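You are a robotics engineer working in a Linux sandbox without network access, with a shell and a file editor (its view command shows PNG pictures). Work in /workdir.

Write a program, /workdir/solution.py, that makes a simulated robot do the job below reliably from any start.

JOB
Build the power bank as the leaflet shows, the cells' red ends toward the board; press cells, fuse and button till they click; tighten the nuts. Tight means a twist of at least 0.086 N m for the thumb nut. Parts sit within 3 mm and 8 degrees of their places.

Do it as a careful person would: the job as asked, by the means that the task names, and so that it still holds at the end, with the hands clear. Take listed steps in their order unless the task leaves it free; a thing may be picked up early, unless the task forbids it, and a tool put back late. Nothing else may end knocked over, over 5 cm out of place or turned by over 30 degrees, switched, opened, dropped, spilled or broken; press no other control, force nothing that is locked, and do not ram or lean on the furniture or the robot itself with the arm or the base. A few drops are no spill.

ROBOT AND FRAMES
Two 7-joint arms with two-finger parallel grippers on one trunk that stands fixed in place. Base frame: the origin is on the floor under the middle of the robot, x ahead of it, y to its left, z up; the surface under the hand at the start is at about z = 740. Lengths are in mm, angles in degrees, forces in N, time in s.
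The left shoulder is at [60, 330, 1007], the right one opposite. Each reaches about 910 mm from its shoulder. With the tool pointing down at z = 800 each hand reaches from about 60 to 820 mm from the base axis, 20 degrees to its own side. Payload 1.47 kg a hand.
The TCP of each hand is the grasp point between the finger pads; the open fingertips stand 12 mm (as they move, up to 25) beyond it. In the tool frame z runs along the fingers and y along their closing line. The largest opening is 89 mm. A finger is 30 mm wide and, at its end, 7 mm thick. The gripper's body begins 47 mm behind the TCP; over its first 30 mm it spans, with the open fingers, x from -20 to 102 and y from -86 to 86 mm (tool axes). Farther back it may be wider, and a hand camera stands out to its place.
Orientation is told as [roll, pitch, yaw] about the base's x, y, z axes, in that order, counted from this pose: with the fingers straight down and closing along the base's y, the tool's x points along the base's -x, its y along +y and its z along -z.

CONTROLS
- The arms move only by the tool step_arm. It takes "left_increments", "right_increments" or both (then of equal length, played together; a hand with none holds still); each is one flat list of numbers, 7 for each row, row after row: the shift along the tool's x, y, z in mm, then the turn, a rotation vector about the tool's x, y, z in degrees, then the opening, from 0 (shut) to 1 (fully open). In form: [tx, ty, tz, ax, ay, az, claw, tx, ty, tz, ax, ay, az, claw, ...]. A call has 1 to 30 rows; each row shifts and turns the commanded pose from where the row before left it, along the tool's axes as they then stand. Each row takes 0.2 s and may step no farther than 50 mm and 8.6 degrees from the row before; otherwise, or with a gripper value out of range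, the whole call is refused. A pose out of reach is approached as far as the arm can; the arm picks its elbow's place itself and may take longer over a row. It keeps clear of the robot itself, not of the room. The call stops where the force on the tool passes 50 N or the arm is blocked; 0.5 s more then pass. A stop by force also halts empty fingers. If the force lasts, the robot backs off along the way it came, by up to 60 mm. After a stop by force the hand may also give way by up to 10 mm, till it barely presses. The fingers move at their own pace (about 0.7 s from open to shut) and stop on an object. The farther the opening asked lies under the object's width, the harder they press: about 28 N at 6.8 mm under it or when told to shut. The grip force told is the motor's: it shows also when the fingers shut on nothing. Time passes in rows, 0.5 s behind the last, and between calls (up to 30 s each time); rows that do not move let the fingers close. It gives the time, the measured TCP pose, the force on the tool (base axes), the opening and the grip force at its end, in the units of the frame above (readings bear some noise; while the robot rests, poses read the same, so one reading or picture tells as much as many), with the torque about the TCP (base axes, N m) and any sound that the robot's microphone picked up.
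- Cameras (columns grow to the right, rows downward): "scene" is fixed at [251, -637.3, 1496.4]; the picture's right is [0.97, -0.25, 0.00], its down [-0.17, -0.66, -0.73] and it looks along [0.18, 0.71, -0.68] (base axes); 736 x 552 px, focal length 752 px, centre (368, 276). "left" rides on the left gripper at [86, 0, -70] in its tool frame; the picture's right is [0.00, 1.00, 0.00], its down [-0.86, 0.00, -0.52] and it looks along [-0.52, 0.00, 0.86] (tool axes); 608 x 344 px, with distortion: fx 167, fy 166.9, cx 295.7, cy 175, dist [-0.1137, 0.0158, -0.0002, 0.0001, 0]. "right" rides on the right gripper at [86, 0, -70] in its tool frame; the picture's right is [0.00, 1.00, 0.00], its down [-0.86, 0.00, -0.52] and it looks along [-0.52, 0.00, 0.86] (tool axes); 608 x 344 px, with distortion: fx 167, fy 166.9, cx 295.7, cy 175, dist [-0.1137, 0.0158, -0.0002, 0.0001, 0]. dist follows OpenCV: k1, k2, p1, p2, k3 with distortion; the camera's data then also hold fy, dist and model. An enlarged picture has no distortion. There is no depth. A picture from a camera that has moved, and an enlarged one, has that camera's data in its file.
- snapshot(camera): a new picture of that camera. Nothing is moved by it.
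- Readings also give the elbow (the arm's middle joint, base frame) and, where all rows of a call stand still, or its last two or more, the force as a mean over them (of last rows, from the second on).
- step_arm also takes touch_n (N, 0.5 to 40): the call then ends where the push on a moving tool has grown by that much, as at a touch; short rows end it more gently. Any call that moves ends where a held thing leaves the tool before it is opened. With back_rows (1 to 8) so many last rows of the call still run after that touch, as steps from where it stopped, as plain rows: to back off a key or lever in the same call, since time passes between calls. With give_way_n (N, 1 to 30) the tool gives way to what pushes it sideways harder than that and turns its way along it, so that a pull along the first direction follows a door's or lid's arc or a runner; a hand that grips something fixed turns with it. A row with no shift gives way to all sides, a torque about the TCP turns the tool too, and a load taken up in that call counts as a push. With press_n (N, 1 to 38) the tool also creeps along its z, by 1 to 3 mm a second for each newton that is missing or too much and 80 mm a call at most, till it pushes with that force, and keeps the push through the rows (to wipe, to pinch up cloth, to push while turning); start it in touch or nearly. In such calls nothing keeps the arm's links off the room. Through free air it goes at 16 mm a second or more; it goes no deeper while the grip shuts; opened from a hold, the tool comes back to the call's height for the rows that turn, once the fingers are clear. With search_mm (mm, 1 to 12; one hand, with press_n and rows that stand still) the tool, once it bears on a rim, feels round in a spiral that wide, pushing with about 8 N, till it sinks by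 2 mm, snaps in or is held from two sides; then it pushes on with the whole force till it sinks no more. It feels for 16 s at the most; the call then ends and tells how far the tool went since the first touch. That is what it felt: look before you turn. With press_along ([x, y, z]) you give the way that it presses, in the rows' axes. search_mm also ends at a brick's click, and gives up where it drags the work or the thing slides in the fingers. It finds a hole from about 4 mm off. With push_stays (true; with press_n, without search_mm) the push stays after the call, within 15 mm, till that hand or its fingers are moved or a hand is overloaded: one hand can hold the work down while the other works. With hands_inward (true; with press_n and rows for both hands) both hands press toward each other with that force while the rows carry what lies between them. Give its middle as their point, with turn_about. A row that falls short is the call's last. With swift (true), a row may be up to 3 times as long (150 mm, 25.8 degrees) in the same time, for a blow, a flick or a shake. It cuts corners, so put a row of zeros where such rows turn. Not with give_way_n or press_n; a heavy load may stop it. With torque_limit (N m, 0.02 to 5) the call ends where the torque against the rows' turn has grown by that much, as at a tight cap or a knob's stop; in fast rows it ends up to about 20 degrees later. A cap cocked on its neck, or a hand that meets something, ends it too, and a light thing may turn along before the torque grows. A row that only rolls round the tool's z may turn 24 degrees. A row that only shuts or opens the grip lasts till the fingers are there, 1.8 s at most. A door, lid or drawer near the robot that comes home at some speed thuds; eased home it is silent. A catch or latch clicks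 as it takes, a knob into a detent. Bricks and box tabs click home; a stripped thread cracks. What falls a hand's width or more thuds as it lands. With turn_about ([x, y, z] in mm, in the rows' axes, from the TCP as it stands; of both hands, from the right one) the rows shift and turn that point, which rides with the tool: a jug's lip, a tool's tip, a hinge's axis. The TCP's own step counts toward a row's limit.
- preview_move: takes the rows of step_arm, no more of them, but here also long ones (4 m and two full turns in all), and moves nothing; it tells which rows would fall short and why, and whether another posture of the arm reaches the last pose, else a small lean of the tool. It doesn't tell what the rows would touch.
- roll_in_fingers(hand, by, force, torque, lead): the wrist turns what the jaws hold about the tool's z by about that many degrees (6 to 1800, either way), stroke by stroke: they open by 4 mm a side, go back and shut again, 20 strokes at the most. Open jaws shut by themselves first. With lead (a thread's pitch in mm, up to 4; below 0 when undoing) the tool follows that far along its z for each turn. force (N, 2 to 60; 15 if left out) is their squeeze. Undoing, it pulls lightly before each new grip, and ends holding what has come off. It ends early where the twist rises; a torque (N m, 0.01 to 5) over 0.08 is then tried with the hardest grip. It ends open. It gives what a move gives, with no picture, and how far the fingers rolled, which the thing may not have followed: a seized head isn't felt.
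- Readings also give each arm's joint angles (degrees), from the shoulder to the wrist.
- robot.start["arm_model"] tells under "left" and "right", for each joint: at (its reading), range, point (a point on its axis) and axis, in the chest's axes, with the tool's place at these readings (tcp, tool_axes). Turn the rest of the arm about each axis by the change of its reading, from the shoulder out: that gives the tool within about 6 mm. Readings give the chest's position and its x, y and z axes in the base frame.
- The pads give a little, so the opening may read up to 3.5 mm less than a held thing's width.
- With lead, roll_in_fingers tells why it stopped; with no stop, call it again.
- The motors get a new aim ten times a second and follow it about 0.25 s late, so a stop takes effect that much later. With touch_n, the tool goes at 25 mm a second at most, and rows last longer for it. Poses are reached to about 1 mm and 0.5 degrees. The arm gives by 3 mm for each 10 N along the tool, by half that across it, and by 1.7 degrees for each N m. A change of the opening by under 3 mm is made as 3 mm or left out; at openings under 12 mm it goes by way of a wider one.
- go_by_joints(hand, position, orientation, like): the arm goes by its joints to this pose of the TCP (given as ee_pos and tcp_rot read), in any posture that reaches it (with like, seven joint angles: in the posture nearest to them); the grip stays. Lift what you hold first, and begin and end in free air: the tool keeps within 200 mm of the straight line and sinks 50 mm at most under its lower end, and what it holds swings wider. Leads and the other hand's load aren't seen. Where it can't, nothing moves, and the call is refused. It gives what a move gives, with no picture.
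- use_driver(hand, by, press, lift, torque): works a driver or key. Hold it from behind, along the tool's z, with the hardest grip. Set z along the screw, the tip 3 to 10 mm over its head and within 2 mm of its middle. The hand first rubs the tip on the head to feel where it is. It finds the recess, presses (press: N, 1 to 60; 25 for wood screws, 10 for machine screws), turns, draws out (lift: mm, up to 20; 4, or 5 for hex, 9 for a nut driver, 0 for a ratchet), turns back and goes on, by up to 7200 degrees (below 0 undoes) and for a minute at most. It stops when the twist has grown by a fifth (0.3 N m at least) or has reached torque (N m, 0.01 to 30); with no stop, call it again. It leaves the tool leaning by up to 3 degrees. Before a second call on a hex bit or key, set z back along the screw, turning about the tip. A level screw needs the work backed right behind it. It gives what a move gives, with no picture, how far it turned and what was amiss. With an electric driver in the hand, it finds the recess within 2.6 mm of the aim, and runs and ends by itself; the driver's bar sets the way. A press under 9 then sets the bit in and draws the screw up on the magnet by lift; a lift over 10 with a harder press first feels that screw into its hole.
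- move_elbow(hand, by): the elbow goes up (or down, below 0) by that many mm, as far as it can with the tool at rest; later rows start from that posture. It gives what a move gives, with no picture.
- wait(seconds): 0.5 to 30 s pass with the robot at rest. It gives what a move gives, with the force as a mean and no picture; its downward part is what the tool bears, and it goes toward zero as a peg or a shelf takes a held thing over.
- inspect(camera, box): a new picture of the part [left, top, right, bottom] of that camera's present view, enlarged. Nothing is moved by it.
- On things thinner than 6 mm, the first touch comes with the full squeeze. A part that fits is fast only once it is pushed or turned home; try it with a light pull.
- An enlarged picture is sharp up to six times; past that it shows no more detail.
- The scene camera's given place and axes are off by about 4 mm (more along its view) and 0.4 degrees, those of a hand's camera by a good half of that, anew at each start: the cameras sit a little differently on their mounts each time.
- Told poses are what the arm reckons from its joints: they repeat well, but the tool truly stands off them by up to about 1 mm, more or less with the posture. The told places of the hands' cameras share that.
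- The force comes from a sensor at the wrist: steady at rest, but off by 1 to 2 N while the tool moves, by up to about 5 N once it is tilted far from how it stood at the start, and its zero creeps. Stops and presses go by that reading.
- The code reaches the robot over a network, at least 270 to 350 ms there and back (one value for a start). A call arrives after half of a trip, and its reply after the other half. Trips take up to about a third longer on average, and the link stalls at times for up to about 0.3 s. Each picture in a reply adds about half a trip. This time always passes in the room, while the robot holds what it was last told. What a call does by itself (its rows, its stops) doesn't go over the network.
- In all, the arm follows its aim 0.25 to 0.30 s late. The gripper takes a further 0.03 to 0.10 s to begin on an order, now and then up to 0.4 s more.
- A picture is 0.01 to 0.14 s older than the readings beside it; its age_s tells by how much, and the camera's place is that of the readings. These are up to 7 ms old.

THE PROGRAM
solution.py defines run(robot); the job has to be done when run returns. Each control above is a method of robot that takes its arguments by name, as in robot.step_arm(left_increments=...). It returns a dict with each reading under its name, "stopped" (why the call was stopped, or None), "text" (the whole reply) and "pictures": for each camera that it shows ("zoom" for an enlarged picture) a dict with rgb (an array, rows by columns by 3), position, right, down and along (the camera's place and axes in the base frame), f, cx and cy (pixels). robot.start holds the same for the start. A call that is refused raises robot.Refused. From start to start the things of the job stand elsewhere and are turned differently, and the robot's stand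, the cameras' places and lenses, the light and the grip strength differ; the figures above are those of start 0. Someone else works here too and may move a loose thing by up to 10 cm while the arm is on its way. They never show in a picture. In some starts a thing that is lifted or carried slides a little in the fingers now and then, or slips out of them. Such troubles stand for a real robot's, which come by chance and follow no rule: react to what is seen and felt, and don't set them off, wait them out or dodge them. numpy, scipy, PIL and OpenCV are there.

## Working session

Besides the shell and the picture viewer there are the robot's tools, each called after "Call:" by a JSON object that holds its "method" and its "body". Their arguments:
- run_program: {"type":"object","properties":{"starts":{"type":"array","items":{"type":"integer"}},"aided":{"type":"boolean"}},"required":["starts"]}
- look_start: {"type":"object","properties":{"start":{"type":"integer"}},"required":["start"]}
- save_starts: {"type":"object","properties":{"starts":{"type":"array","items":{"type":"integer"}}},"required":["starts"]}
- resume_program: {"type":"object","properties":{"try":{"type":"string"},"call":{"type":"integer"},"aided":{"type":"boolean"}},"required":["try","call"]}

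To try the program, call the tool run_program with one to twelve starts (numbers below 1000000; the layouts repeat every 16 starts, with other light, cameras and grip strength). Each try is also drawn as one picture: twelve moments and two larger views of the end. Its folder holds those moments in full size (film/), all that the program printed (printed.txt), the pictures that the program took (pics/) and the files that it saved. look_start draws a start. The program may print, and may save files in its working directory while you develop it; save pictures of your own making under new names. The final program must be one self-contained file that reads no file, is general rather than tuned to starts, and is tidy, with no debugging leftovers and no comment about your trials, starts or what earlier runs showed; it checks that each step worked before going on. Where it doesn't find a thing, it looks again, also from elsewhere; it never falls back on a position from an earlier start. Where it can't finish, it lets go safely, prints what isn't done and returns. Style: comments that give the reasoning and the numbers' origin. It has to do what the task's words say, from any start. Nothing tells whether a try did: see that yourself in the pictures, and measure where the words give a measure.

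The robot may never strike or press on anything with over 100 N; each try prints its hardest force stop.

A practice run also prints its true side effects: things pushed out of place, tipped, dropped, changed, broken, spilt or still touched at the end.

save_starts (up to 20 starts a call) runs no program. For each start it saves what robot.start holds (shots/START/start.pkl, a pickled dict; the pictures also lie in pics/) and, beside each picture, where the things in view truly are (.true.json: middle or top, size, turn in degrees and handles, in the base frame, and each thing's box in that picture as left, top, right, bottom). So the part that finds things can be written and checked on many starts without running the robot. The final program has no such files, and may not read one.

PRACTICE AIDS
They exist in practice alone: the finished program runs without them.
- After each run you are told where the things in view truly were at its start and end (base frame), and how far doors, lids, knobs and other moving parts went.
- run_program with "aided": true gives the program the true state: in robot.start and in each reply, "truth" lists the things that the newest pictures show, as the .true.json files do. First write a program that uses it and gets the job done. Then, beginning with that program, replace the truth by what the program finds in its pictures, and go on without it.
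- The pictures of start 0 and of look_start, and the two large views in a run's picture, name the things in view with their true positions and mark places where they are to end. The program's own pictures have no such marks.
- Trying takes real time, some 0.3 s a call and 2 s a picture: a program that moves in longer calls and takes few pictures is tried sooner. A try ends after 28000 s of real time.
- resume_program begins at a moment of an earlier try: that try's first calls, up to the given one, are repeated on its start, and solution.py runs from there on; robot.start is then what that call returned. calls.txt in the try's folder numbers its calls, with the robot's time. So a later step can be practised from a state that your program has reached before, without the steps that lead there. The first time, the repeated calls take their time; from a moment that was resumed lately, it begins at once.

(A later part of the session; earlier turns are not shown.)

Call:
{"method": "run_program", "body": {"starts": [33,39,32,36,37,38,34,42,27,28,29,31], "aided": true}}

```text
start 33: the program ran to its end; ended at 603 s after 244 calls; force stops 0; side effects: none; picture: runs/030_start33/film.png
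truly, at the start (base frame, mm): contact plate middle [428.0, -15.0, 755.0], turned -90.0 degrees; contact plate middle [428.0, -55.0, 755.0], turned -90.0 degrees; contact plate middle [428.0, -95.0, 755.0], turned -90.0 degrees; cell clamp middle [468.0, -259.0, 744.0], turned 123.0 degrees; cell clamp middle [355.0, -194.0, 744.0], turned 7.0 degrees; circuit board middle [747.0, -258.0, 750.0], turned 26.0 degrees; clear cover middle [673.0, -95.0, 756.0], turned -90.0 degrees; blue cell middle [693.0, 92.0, 749.0], turned 99.0 degrees; blue cell middle [490.0, -55.0, 749.0], turned 80.0 degrees; blue cell middle [530.0, 53.0, 751.0], turned -154.0 degrees; blue cell middle [384.0, 110.0, 749.0], turned -78.0 degrees; orange fuse middle [630.0, -92.0, 743.0], turned 87.0 degrees; red button cap middle [550.0, -305.0, 746.0], turned -113.0 degrees; thumb nut middle [649.0, -225.0, 745.0], turned 90.0 degrees; thumb nut middle [620.0, -340.0, 745.0], turned -78.0 degrees; thumb nut middle [355.0, 0.0, 745.0], turned -25.0 degrees
truly, at the end (base frame, mm): contact plate middle [428.0, -15.0, 755.0], turned -90.0 degrees; contact plate middle [428.0, -55.0, 755.0], turned -90.0 degrees; contact plate middle [428.0, -95.0, 755.0], turned -90.0 degrees; cell clamp middle [468.0, -259.0, 744.0], turned 123.0 degrees; cell clamp middle [355.0, -194.0, 744.0], turned 7.0 degrees; circuit board middle [559.0, -169.0, 764.0], turned -90.0 degrees; clear cover middle [559.0, -94.0, 779.0], turned -90.0 degrees; blue cell middle [693.0, 92.0, 749.0], turned 99.0 degrees; blue cell middle [490.0, -55.0, 749.0], turned 80.0 degrees; blue cell middle [530.0, 53.0, 751.0], turned -154.0 degrees; blue cell middle [384.0, 110.0, 749.0], turned -78.0 degrees; red button cap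 middle [550.0, -305.0, 746.0], turned -113.0 degrees; thumb nut middle [578.0, 10.0, 791.0], turned 57.0 degrees; thumb nut middle [578.0, -198.0, 791.0], turned 158.0 degrees; thumb nut middle [355.0, 0.0, 745.0], turned -25.0 degrees; thumb nut middle [539.0, -198.0, 791.0], turned -34.0 degrees
thumb nut: the fingers did not close on it as they should
The power bank is built.

start 39: the program ran to its end; ended at 732 s after 337 calls; force stops 0; side effects: none; picture: runs/030_start39/film.png
truly, at the start (base frame, mm): contact plate middle [428.0, 85.0, 755.0], turned -90.0 degrees; contact plate middle [428.0, 45.0, 755.0], turned -90.0 degrees; contact plate middle [428.0, 5.0, 755.0], turned -90.0 degrees; cell clamp middle [390.0, 218.0, 744.0], turned 28.0 degrees; cell clamp middle [499.0, -90.0, 744.0], turned -163.0 degrees; circuit board middle [468.0, -216.0, 750.0], turned -65.0 degrees; clear cover middle [673.0, 5.0, 756.0], turned -90.0 degrees; blue cell middle [394.0, 145.0, 749.0], turned -58.0 degrees; blue cell middle [710.0, 165.0, 749.0], turned 127.0 degrees; blue cell middle [482.0, 103.0, 749.0], turned -97.0 degrees; blue cell middle [615.0, -48.0, 749.0], turned 101.0 degrees; orange fuse middle [411.0, -208.0, 743.0], turned -6.0 degrees; red button cap middle [364.0, 57.0, 746.0], turned 10.0 degrees; thumb nut middle [529.0, -236.0, 745.0], turned 119.0 degrees; thumb nut middle [397.0, -66.0, 745.0], turned -114.0 degrees; thumb nut middle [391.0, -132.0, 745.0], turned -65.0 degrees
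truly, at the end (base frame, mm): contact plate middle [428.0, 85.0, 755.0], turned -90.0 degrees; contact plate middle [428.0, 45.0, 755.0], turned -90.0 degrees; contact plate middle [428.0, 5.0, 755.0], turned -90.0 degrees; cell clamp middle [390.0, 218.0, 744.0], turned 28.0 degrees; cell clamp middle [499.0, -90.0, 744.0], turned -163.0 degrees; circuit board middle [558.0, -70.0, 764.0], turned -90.0 degrees; clear cover middle [558.0, 4.0, 779.0], turned -90.0 degrees; blue cell middle [394.0, 145.0, 749.0], turned -58.0 degrees; blue cell middle [710.0, 165.0, 749.0], turned 127.0 degrees; blue cell middle [482.0, 103.0, 749.0], turned -97.0 degrees; blue cell middle [615.0, -48.0, 749.0], turned 101.0 degrees; orange fuse middle [575.0, -71.0, 767.0], turned -90.0 degrees; red button cap middle [364.0, 57.0, 746.0], turned 10.0 degrees; thumb nut middle [529.0, -236.0, 745.0], turned 119.0 degrees; thumb nut middle [397.0, -66.0, 745.0], turned -114.0 degrees; thumb nut middle [431.0, -152.0, 745.0], turned -130.0 degrees
Stopped: the thumb nut could not be fitted.
Not done: thumb nut, thumb nut, thumb nut.

start 32: the program ran to its end; ended at 665 s after 250 calls; force stops 0; side effects: none; picture: runs/030_start32/film.png
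truly, at the start (base frame, mm): contact plate middle [278.0, 135.0, 755.0], turned -90.0 degrees; contact plate middle [278.0, 95.0, 755.0], turned -90.0 degrees; contact plate middle [278.0, 55.0, 755.0], turned -90.0 degrees; cell clamp middle [468.0, 178.0, 744.0], turned 154.0 degrees; cell clamp middle [499.0, -167.0, 744.0], turned 146.0 degrees; circuit board middle [386.0, -135.0, 750.0], turned -142.0 degrees; clear cover middle [523.0, 55.0, 756.0], turned -90.0 degrees; blue cell middle [610.0, 182.0, 749.0], turned -16.0 degrees; blue cell middle [385.0, 272.0, 754.0], turned 108.0 degrees; blue cell middle [224.0, 212.0, 749.0], turned 52.0 degrees; blue cell middle [308.0, 184.0, 749.0], turned -11.0 degrees; orange fuse middle [493.0, -107.0, 743.0], turned -41.0 degrees; red button cap middle [345.0, 64.0, 747.0], turned 132.0 degrees; thumb nut middle [320.0, -108.0, 745.0], turned 75.0 degrees; thumb nut middle [264.0, -138.0, 745.0], turned -120.0 degrees; thumb nut middle [262.0, -61.0, 745.0], turned -178.0 degrees
truly, at the end (base frame, mm): contact plate middle [278.0, 135.0, 755.0], turned -90.0 degrees; contact plate middle [278.0, 95.0, 755.0], turned -90.0 degrees; contact plate middle [278.0, 55.0, 755.0], turned -90.0 degrees; cell clamp middle [468.0, 178.0, 744.0], turned 154.0 degrees; cell clamp middle [499.0, -167.0, 744.0], turned 146.0 degrees; circuit board middle [409.0, -19.0, 764.0], turned -90.0 degrees; clear cover middle [408.0, 55.0, 779.0], turned -90.0 degrees; blue cell middle [610.0, 182.0, 749.0], turned -16.0 degrees; blue cell middle [385.0, 272.0, 754.0], turned 108.0 degrees; blue cell middle [224.0, 212.0, 749.0], turned 52.0 degrees; blue cell middle [308.0, 184.0, 749.0], turned -11.0 degrees; orange fuse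 middle [426.0, -20.0, 767.0], turned -90.0 degrees; red button cap middle [345.0, 64.0, 747.0], turned 132.0 degrees; thumb nut middle [389.0, -48.0, 791.0], turned -172.0 degrees; thumb nut middle [428.0, -48.0, 791.0], turned -173.0 degrees; thumb nut middle [428.0, 160.0, 790.0], turned 82.0 degrees
thumb nut: did not start: the arm has no room for the strokes
The power bank is built.

start 36: the program ran to its end; ended at 660 s after 257 calls; force stops 0; side effects: none; picture: runs/030_start36/film.png
truly, at the start (base frame, mm): contact plate middle [278.0, 35.0, 755.0], turned -90.0 degrees; contact plate middle [278.0, -5.0, 755.0], turned -90.0 degrees; contact plate middle [278.0, -45.0, 755.0], turned -90.0 degrees; cell clamp middle [423.0, -217.0, 744.0], turned 65.0 degrees; cell clamp middle [262.0, -150.0, 744.0], turned -5.0 degrees; circuit board middle [612.0, -193.0, 750.0], turned 39.0 degrees; clear cover middle [523.0, -45.0, 756.0], turned -90.0 degrees; blue cell middle [251.0, 93.0, 749.0], turned 178.0 degrees; blue cell middle [247.0, -236.0, 749.0], turned 27.0 degrees; blue cell middle [413.0, 155.0, 754.0], turned -90.0 degrees; blue cell middle [526.0, 130.0, 749.0], turned -51.0 degrees; orange fuse middle [387.0, -269.0, 743.0], turned 38.0 degrees; red button cap middle [463.0, -77.0, 746.0], turned -58.0 degrees; thumb nut middle [315.0, -225.0, 745.0], turned 150.0 degrees; thumb nut middle [540.0, -168.0, 745.0], turned 121.0 degrees; thumb nut middle [615.0, -131.0, 745.0], turned -92.0 degrees
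truly, at the end (base frame, mm): contact plate middle [278.0, 35.0, 755.0], turned -90.0 degrees; contact plate middle [278.0, -5.0, 755.0], turned -90.0 degrees; contact plate middle [278.0, -45.0, 755.0], turned -90.0 degrees; cell clamp middle [423.0, -217.0, 744.0], turned 65.0 degrees; cell clamp middle [262.0, -150.0, 744.0], turned -5.0 degrees; circuit board middle [408.0, -119.0, 764.0], turned -91.0 degrees; clear cover middle [409.0, -44.0, 779.0], turned -90.0 degrees; blue cell middle [251.0, 93.0, 749.0], turned 178.0 degrees; blue cell middle [247.0, -236.0, 749.0], turned 27.0 degrees; blue cell middle [413.0, 155.0, 754.0], turned -90.0 degrees; blue cell middle [526.0, 130.0, 749.0], turned -51.0 degrees; orange fuse middle [425.0, -120.0, 766.0], turned -91.0 degrees; red button cap middle [463.0, -77.0, 746.0], turned -58.0 degrees; thumb nut middle [428.0, 60.0, 791.0], turned 130.0 degrees; thumb nut middle [427.0, -148.0, 791.0], turned 52.0 degrees; thumb nut middle [388.0, -148.0, 791.0], turned 169.0 degrees
The power bank is built.

start 37: the program ran to its end; ended at 514 s after 192 calls; force stops 0; side effects: none; picture: runs/030_start37/film.png
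truly, at the start (base frame, mm): contact plate middle [278.0, 135.0, 755.0], turned -90.0 degrees; contact plate middle [278.0, 95.0, 755.0], turned -90.0 degrees; contact plate middle [278.0, 55.0, 755.0], turned -90.0 degrees; cell clamp middle [588.0, 70.0, 744.0], turned 172.0 degrees; cell clamp middle [622.0, -13.0, 744.0], turned 92.0 degrees; circuit board middle [334.0, -156.0, 750.0], turned 110.0 degrees; clear cover middle [523.0, 55.0, 756.0], turned -90.0 degrees; blue cell middle [571.0, 230.0, 749.0], turned -60.0 degrees; blue cell middle [365.0, 255.0, 754.0], turned -90.0 degrees; blue cell middle [413.0, 255.0, 754.0], turned -90.0 degrees; blue cell middle [242.0, 238.0, 749.0], turned -84.0 degrees; orange fuse middle [540.0, -175.0, 743.0], turned 12.0 degrees; red button cap middle [295.0, -29.0, 746.0], turned -42.0 degrees; thumb nut middle [318.0, -80.0, 745.0], turned -86.0 degrees; thumb nut middle [472.0, -1.0, 745.0], turned 137.0 degrees; thumb nut middle [338.0, 121.0, 745.0], turned 88.0 degrees
truly, at the end (base frame, mm): contact plate middle [278.0, 135.0, 755.0], turned -90.0 degrees; contact plate middle [278.0, 95.0, 755.0], turned -90.0 degrees; contact plate middle [278.0, 55.0, 755.0], turned -90.0 degrees; cell clamp middle [588.0, 70.0, 744.0], turned 172.0 degrees; cell clamp middle [622.0, -13.0, 744.0], turned 92.0 degrees; circuit board middle [408.0, -19.0, 764.0], turned -89.0 degrees; clear cover middle [409.0, 56.0, 779.0], turned -90.0 degrees; blue cell middle [571.0, 230.0, 749.0], turned -60.0 degrees; blue cell middle [365.0, 255.0, 754.0], turned -90.0 degrees; blue cell middle [413.0, 255.0, 754.0], turned -90.0 degrees; blue cell middle [242.0, 238.0, 749.0], turned -84.0 degrees; orange fuse middle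 [425.0, -20.0, 766.0], turned -89.0 degrees; red button cap middle [295.0, -29.0, 746.0], turned -42.0 degrees; thumb nut middle [388.0, -49.0, 791.0], turned -128.0 degrees; thumb nut middle [472.0, -1.0, 745.0], turned 137.0 degrees; thumb nut middle [428.0, 159.0, 791.0], turned 68.0 degrees
The power bank is built.

start 38: the program ran to its end; ended at 311 s after 144 calls; force stops 0; side effects: none; picture: runs/030_start38/film.png
truly, at the start (base frame, mm): contact plate middle [428.0, 85.0, 755.0], turned -90.0 degrees; contact plate middle [428.0, 45.0, 755.0], turned -90.0 degrees; contact plate middle [428.0, 5.0, 755.0], turned -90.0 degrees; cell clamp middle [488.0, 122.0, 744.0], turned -116.0 degrees; cell clamp middle [460.0, -66.0, 744.0], turned -110.0 degrees; circuit board middle [487.0, -201.0, 750.0], turned -157.0 degrees; clear cover middle [673.0, 5.0, 756.0], turned -90.0 degrees; blue cell middle [368.0, 137.0, 749.0], turned 86.0 degrees; blue cell middle [488.0, 20.0, 749.0], turned 60.0 degrees; blue cell middle [720.0, 165.0, 749.0], turned 19.0 degrees; blue cell middle [692.0, 222.0, 749.0], turned -156.0 degrees; orange fuse middle [736.0, -58.0, 743.0], turned 154.0 degrees; red button cap middle [696.0, -142.0, 746.0], turned 16.0 degrees; thumb nut middle [663.0, -198.0, 745.0], turned 171.0 degrees; thumb nut middle [555.0, -176.0, 745.0], turned -76.0 degrees; thumb nut middle [619.0, 120.0, 745.0], turned 19.0 degrees
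truly, at the end (base frame, mm): contact plate middle [428.0, 85.0, 755.0], turned -90.0 degrees; contact plate middle [428.0, 45.0, 755.0], turned -90.0 degrees; contact plate middle [428.0, 5.0, 755.0], turned -90.0 degrees; cell clamp middle [488.0, 122.0, 744.0], turned -116.0 degrees; cell clamp middle [460.0, -66.0, 744.0], turned -110.0 degrees; circuit board middle [557.0, -69.0, 764.0], turned -90.0 degrees; clear cover middle [673.0, 5.0, 756.0], turned -90.0 degrees; blue cell middle [368.0, 137.0, 749.0], turned 86.0 degrees; blue cell middle [488.0, 20.0, 749.0], turned 60.0 degrees; blue cell middle [720.0, 165.0, 749.0], turned 19.0 degrees; blue cell middle [692.0, 222.0, 749.0], turned -156.0 degrees; orange fuse middle [774.0, -58.0, 743.0], turned 135.0 degrees; red button cap middle [696.0, -142.0, 746.0], turned 16.0 degrees; thumb nut middle [663.0, -198.0, 745.0], turned 171.0 degrees; thumb nut middle [555.0, -176.0, 745.0], turned -76.0 degrees; thumb nut middle [619.0, 120.0, 745.0], turned 19.0 degrees
fuse: the fingers did not close on it as they should
fuse: the fingers did not close on it as they should
fuse: the fingers did not close on it as they should
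fuse: the fingers did not close on it as they should
fuse: the right arm stopped: stopped in row 1 (right hand): the held thing left the tool; the commanded pose is now the measured one
fuse: the fingers did not close on it as they should
Stopped: dev: too many setbacks.
Not done: fuse, cover, thumb nut, thumb nut, thumb nut.

start 34: the program ran to its end; ended at 483 s after 187 calls; force stops 0; side effects: none; picture: runs/030_start34/film.png
truly, at the start (base frame, mm): contact plate middle [378.0, 85.0, 755.0], turned -90.0 degrees; contact plate middle [378.0, 45.0, 755.0], turned -90.0 degrees; contact plate middle [378.0, 5.0, 755.0], turned -90.0 degrees; cell clamp middle [538.0, -150.0, 744.0], turned -114.0 degrees; cell clamp middle [368.0, -191.0, 744.0], turned 167.0 degrees; circuit board middle [397.0, -118.0, 750.0], turned -30.0 degrees; clear cover middle [623.0, 5.0, 756.0], turned -90.0 degrees; blue cell middle [417.0, 144.0, 749.0], turned 33.0 degrees; blue cell middle [338.0, 211.0, 749.0], turned 18.0 degrees; blue cell middle [309.0, 95.0, 749.0], turned -108.0 degrees; blue cell middle [559.0, 205.0, 754.0], turned -90.0 degrees; orange fuse middle [325.0, -124.0, 743.0], turned 0.0 degrees; red button cap middle [608.0, -229.0, 746.0], turned -78.0 degrees; thumb nut middle [326.0, -221.0, 745.0], turned -25.0 degrees; thumb nut middle [515.0, -213.0, 745.0], turned -137.0 degrees; thumb nut middle [465.0, -243.0, 745.0], turned 91.0 degrees
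truly, at the end (base frame, mm): contact plate middle [378.0, 85.0, 755.0], turned -90.0 degrees; contact plate middle [378.0, 45.0, 755.0], turned -90.0 degrees; contact plate middle [378.0, 5.0, 755.0], turned -90.0 degrees; cell clamp middle [538.0, -150.0, 744.0], turned -114.0 degrees; cell clamp middle [368.0, -191.0, 744.0], turned 167.0 degrees; circuit board middle [507.0, -69.0, 764.0], turned -90.0 degrees; clear cover middle [508.0, 6.0, 779.0], turned -90.0 degrees; blue cell middle [417.0, 144.0, 749.0], turned 33.0 degrees; blue cell middle [338.0, 211.0, 749.0], turned 18.0 degrees; blue cell middle [309.0, 95.0, 749.0], turned -108.0 degrees; blue cell middle [559.0, 205.0, 754.0], turned -90.0 degrees; orange fuse middle [524.0, -70.0, 767.0], turned -90.0 degrees; red button cap middle [608.0, -229.0, 746.0], turned -78.0 degrees; thumb nut middle [326.0, -221.0, 745.0], turned -25.0 degrees; thumb nut middle [528.0, 109.0, 791.0], turned -172.0 degrees; thumb nut middle [527.0, -99.0, 791.0], turned 13.0 degrees
fuse: the fingers did not close on it as they should
The power bank is built.

start 42: the program ran to its end; ended at 274 s after 127 calls; force stops 0; side effects: none; picture: runs/030_start42/film.png
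truly, at the start (base frame, mm): contact plate middle [378.0, 85.0, 755.0], turned -90.0 degrees; contact plate middle [378.0, 45.0, 755.0], turned -90.0 degrees; contact plate middle [378.0, 5.0, 755.0], turned -90.0 degrees; cell clamp middle [610.0, -180.0, 744.0], turned 91.0 degrees; cell clamp middle [439.0, 131.0, 744.0], turned 9.0 degrees; circuit board middle [484.0, -192.0, 750.0], turned -79.0 degrees; clear cover middle [623.0, 5.0, 756.0], turned -90.0 degrees; blue cell middle [330.0, -44.0, 749.0], turned -34.0 degrees; blue cell middle [698.0, -22.0, 749.0], turned -101.0 degrees; blue cell middle [343.0, 198.0, 749.0], turned -119.0 degrees; blue cell middle [595.0, 240.0, 752.0], turned -173.0 degrees; orange fuse middle [705.0, -182.0, 743.0], turned -66.0 degrees; red button cap middle [549.0, -162.0, 746.0], turned 143.0 degrees; thumb nut middle [306.0, 73.0, 745.0], turned -45.0 degrees; thumb nut middle [357.0, -126.0, 745.0], turned 171.0 degrees; thumb nut middle [590.0, -146.0, 745.0], turned 36.0 degrees
truly, at the end (base frame, mm): contact plate middle [378.0, 85.0, 755.0], turned -90.0 degrees; contact plate middle [378.0, 45.0, 755.0], turned -90.0 degrees; contact plate middle [378.0, 5.0, 755.0], turned -90.0 degrees; cell clamp middle [610.0, -180.0, 744.0], turned 91.0 degrees; cell clamp middle [439.0, 131.0, 744.0], turned 9.0 degrees; circuit board middle [507.0, -68.0, 764.0], turned -90.0 degrees; clear cover middle [623.0, 5.0, 756.0], turned -90.0 degrees; blue cell middle [330.0, -44.0, 749.0], turned -34.0 degrees; blue cell middle [698.0, -22.0, 749.0], turned -101.0 degrees; blue cell middle [343.0, 198.0, 749.0], turned -119.0 degrees; blue cell middle [595.0, 240.0, 752.0], turned -173.0 degrees; orange fuse middle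 [725.0, -159.0, 743.0], turned -30.0 degrees; red button cap middle [549.0, -162.0, 746.0], turned 143.0 degrees; thumb nut middle [306.0, 73.0, 745.0], turned -45.0 degrees; thumb nut middle [357.0, -126.0, 745.0], turned 171.0 degrees; thumb nut middle [590.0, -146.0, 745.0], turned 36.0 degrees
fuse: the fingers did not close on it as they should
fuse: the fingers did not close on it as they should
fuse: it lies so that no hand can take it
fuse: it lies so that no hand can take it
fuse: it lies so that no hand can take it
fuse: it lies so that no hand can take it
Stopped: dev: too many setbacks.
Not done: fuse, cover, thumb nut, thumb nut, thumb nut.

start 27: the program ran to its end; ended at 232 s after 92 calls; force stops 0; side effects: none; picture: runs/030_start27/film.png
truly, at the start (base frame, mm): contact plate middle [328.0, 185.0, 755.0], turned -90.0 degrees; contact plate middle [328.0, 145.0, 755.0], turned -90.0 degrees; contact plate middle [328.0, 105.0, 755.0], turned -90.0 degrees; cell clamp middle [382.0, -5.0, 744.0], turned 17.0 degrees; cell clamp middle [271.0, 249.0, 744.0], turned 18.0 degrees; circuit board middle [560.0, -64.0, 750.0], turned 97.0 degrees; clear cover middle [573.0, 105.0, 756.0], turned -90.0 degrees; blue cell middle [413.0, 276.0, 754.0], turned -95.0 degrees; blue cell middle [312.0, 262.0, 749.0], turned 50.0 degrees; blue cell middle [582.0, 330.0, 749.0], turned 175.0 degrees; blue cell middle [609.0, 285.0, 749.0], turned 1.0 degrees; orange fuse middle [298.0, 53.0, 743.0], turned 81.0 degrees; red button cap middle [442.0, -78.0, 746.0], turned -69.0 degrees; thumb nut middle [356.0, 60.0, 745.0], turned 104.0 degrees; thumb nut middle [589.0, -131.0, 745.0], turned 155.0 degrees; thumb nut middle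 [533.0, 134.0, 745.0], turned 172.0 degrees
truly, at the end (base frame, mm): contact plate middle [328.0, 185.0, 755.0], turned -90.0 degrees; contact plate middle [328.0, 145.0, 755.0], turned -90.0 degrees; contact plate middle [328.0, 105.0, 755.0], turned -90.0 degrees; cell clamp middle [382.0, -5.0, 744.0], turned 17.0 degrees; cell clamp middle [271.0, 249.0, 744.0], turned 18.0 degrees; circuit board middle [522.0, 59.0, 750.0], turned -180.0 degrees; clear cover middle [573.0, 105.0, 756.0], turned -90.0 degrees; blue cell middle [413.0, 276.0, 754.0], turned -95.0 degrees; blue cell middle [312.0, 262.0, 749.0], turned 50.0 degrees; blue cell middle [582.0, 330.0, 749.0], turned 175.0 degrees; blue cell middle [609.0, 285.0, 749.0], turned 1.0 degrees; orange fuse middle [298.0, 53.0, 743.0], turned 81.0 degrees; red button cap middle [442.0, -78.0, 746.0], turned -69.0 degrees; thumb nut middle [356.0, 60.0, 745.0], turned 104.0 degrees; thumb nut middle [589.0, -131.0, 745.0], turned 155.0 degrees; thumb nut middle [533.0, 134.0, 745.0], turned 172.0 degrees
circuit board: it slipped out of the fingers
circuit board: the fingers met something on the way down
circuit board: the fingers met something on the way down
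circuit board: the fingers met something on the way down
circuit board: the fingers met something on the way down
circuit board: the fingers met something on the way down
Stopped: dev: too many setbacks.
Not done: circuit board, fuse, cover, thumb nut, thumb nut, thumb nut.

start 28: the program ran to its end; ended at 573 s after 282 calls; force stops 0; side effects: none; picture: runs/030_start28/film.png
truly, at the start (base frame, mm): contact plate middle [278.0, 85.0, 755.0], turned -90.0 degrees; contact plate middle [278.0, 45.0, 755.0], turned -90.0 degrees; contact plate middle [278.0, 5.0, 755.0], turned -90.0 degrees; cell clamp middle [598.0, 10.0, 744.0], turned -127.0 degrees; cell clamp middle [379.0, -205.0, 744.0], turned 156.0 degrees; circuit board middle [311.0, -84.0, 750.0], turned -124.0 degrees; clear cover middle [523.0, 5.0, 756.0], turned -90.0 degrees; blue cell middle [582.0, 122.0, 749.0], turned -85.0 degrees; blue cell middle [335.0, -172.0, 749.0], turned -89.0 degrees; blue cell middle [303.0, 145.0, 752.0], turned -82.0 degrees; blue cell middle [242.0, 224.0, 749.0], turned -68.0 degrees; orange fuse middle [452.0, -226.0, 743.0], turned -113.0 degrees; red button cap middle [617.0, -44.0, 746.0], turned 179.0 degrees; thumb nut middle [214.0, -37.0, 745.0], turned 122.0 degrees; thumb nut middle [242.0, 159.0, 745.0], turned -151.0 degrees; thumb nut middle [237.0, -169.0, 745.0], turned 164.0 degrees
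truly, at the end (base frame, mm): contact plate middle [278.0, 85.0, 755.0], turned -90.0 degrees; contact plate middle [278.0, 45.0, 755.0], turned -90.0 degrees; contact plate middle [278.0, 5.0, 755.0], turned -90.0 degrees; cell clamp middle [598.0, 10.0, 744.0], turned -127.0 degrees; cell clamp middle [379.0, -205.0, 744.0], turned 156.0 degrees; circuit board middle [407.0, -70.0, 764.0], turned -90.0 degrees; clear cover middle [523.0, 5.0, 756.0], turned -90.0 degrees; blue cell middle [582.0, 122.0, 749.0], turned -85.0 degrees; blue cell middle [335.0, -172.0, 749.0], turned -89.0 degrees; blue cell middle [303.0, 145.0, 752.0], turned -82.0 degrees; blue cell middle [242.0, 224.0, 749.0], turned -68.0 degrees; orange fuse middle [430.0, -68.0, 766.0], turned -90.0 degrees; red button cap middle [617.0, -44.0, 746.0], turned 179.0 degrees; thumb nut middle [214.0, -37.0, 745.0], turned 122.0 degrees; thumb nut middle [242.0, 159.0, 745.0], turned -151.0 degrees; thumb nut middle [237.0, -169.0, 745.0], turned 164.0 degrees
fuse: the fingers did not close on it as they should
fuse: it did not click
fuse: it did not click
fuse: it did not click
fuse: it is no longer where it was
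fuse: it is no longer where it was
Stopped: dev: too many setbacks.
Not done: fuse, cover, thumb nut, thumb nut, thumb nut.

start 29: the program ran to its end; ended at 660 s after 281 calls; force stops 0; side effects: none; picture: runs/030_start29/film.png
truly, at the start (base frame, mm): contact plate middle [428.0, 35.0, 755.0], turned -90.0 degrees; contact plate middle [428.0, -5.0, 755.0], turned -90.0 degrees; contact plate middle [428.0, -45.0, 755.0], turned -90.0 degrees; cell clamp middle [620.0, 83.0, 744.0], turned 158.0 degrees; cell clamp middle [487.0, -41.0, 744.0], turned -167.0 degrees; circuit board middle [572.0, -241.0, 750.0], turned -96.0 degrees; clear cover middle [673.0, -45.0, 756.0], turned -90.0 degrees; blue cell middle [374.0, 122.0, 749.0], turned 66.0 degrees; blue cell middle [368.0, 14.0, 749.0], turned 98.0 degrees; blue cell middle [671.0, 154.0, 749.0], turned -117.0 degrees; blue cell middle [755.0, 4.0, 749.0], turned -107.0 degrees; orange fuse middle [609.0, -24.0, 745.0], turned 45.0 degrees; red button cap middle [744.0, -88.0, 746.0], turned -104.0 degrees; thumb nut middle [693.0, -296.0, 745.0], turned 168.0 degrees; thumb nut middle [632.0, -199.0, 745.0], turned -155.0 degrees; thumb nut middle [434.0, -122.0, 745.0], turned 43.0 degrees
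truly, at the end (base frame, mm): contact plate middle [428.0, 35.0, 755.0], turned -90.0 degrees; contact plate middle [428.0, -5.0, 755.0], turned -90.0 degrees; contact plate middle [428.0, -45.0, 755.0], turned -90.0 degrees; cell clamp middle [620.0, 83.0, 744.0], turned 158.0 degrees; cell clamp middle [487.0, -41.0, 744.0], turned -167.0 degrees; circuit board middle [557.0, -120.0, 764.0], turned -90.0 degrees; clear cover middle [557.0, -45.0, 779.0], turned -90.0 degrees; blue cell middle [374.0, 122.0, 749.0], turned 66.0 degrees; blue cell middle [368.0, 14.0, 749.0], turned 98.0 degrees; blue cell middle [671.0, 154.0, 749.0], turned -117.0 degrees; blue cell middle [755.0, 4.0, 749.0], turned -107.0 degrees; red button cap middle [744.0, -88.0, 746.0], turned -104.0 degrees; thumb nut middle [693.0, -296.0, 745.0], turned 168.0 degrees; thumb nut middle [577.0, -149.0, 791.0], turned 113.0 degrees; thumb nut middle [577.0, 59.0, 791.0], turned -7.0 degrees; thumb nut middle [538.0, -149.0, 791.0], turned -156.0 degrees
fuse: it did not click
The power bank is built.

start 31: the program ran to its end; ended at 236 s after 97 calls; force stops 0; side effects: none; picture: runs/030_start31/film.png
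truly, at the start (base frame, mm): contact plate middle [278.0, 185.0, 755.0], turned -90.0 degrees; contact plate middle [278.0, 145.0, 755.0], turned -90.0 degrees; contact plate middle [278.0, 105.0, 755.0], turned -90.0 degrees; cell clamp middle [406.0, -83.0, 744.0], turned -111.0 degrees; cell clamp middle [242.0, -119.0, 744.0], turned -70.0 degrees; circuit board middle [596.0, 44.0, 750.0], turned 21.0 degrees; clear cover middle [523.0, 105.0, 756.0], turned -90.0 degrees; blue cell middle [228.0, 125.0, 749.0], turned -89.0 degrees; blue cell middle [235.0, 277.0, 749.0], turned 53.0 degrees; blue cell middle [459.0, 283.0, 754.0], turned -93.0 degrees; blue cell middle [529.0, 284.0, 749.0], turned 39.0 degrees; orange fuse middle [335.0, -133.0, 743.0], turned -154.0 degrees; red button cap middle [353.0, 12.0, 746.0], turned -26.0 degrees; thumb nut middle [238.0, 22.0, 745.0], turned 31.0 degrees; thumb nut middle [355.0, 94.0, 745.0], turned -93.0 degrees; thumb nut middle [609.0, -63.0, 745.0], turned -70.0 degrees
truly, at the end (base frame, mm): contact plate middle [278.0, 185.0, 755.0], turned -90.0 degrees; contact plate middle [278.0, 145.0, 755.0], turned -90.0 degrees; contact plate middle [278.0, 105.0, 755.0], turned -90.0 degrees; cell clamp middle [406.0, -83.0, 744.0], turned -111.0 degrees; cell clamp middle [242.0, -119.0, 744.0], turned -70.0 degrees; circuit board middle [598.0, 62.0, 748.0], turned -9.0 degrees; clear cover middle [523.0, 105.0, 756.0], turned -90.0 degrees; blue cell middle [228.0, 125.0, 749.0], turned -89.0 degrees; blue cell middle [235.0, 277.0, 749.0], turned 53.0 degrees; blue cell middle [459.0, 283.0, 754.0], turned -93.0 degrees; blue cell middle [529.0, 284.0, 749.0], turned 39.0 degrees; orange fuse middle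 [335.0, -133.0, 743.0], turned -154.0 degrees; red button cap middle [353.0, 12.0, 746.0], turned -26.0 degrees; thumb nut middle [238.0, 22.0, 745.0], turned 31.0 degrees; thumb nut middle [355.0, 94.0, 745.0], turned -93.0 degrees; thumb nut middle [609.0, -63.0, 745.0], turned -70.0 degrees
circuit board: it slipped out of the fingers
Stopped: no circuit board was found.
Not done: circuit board, fuse, cover, thumb nut, thumb nut, thumb nut.
```

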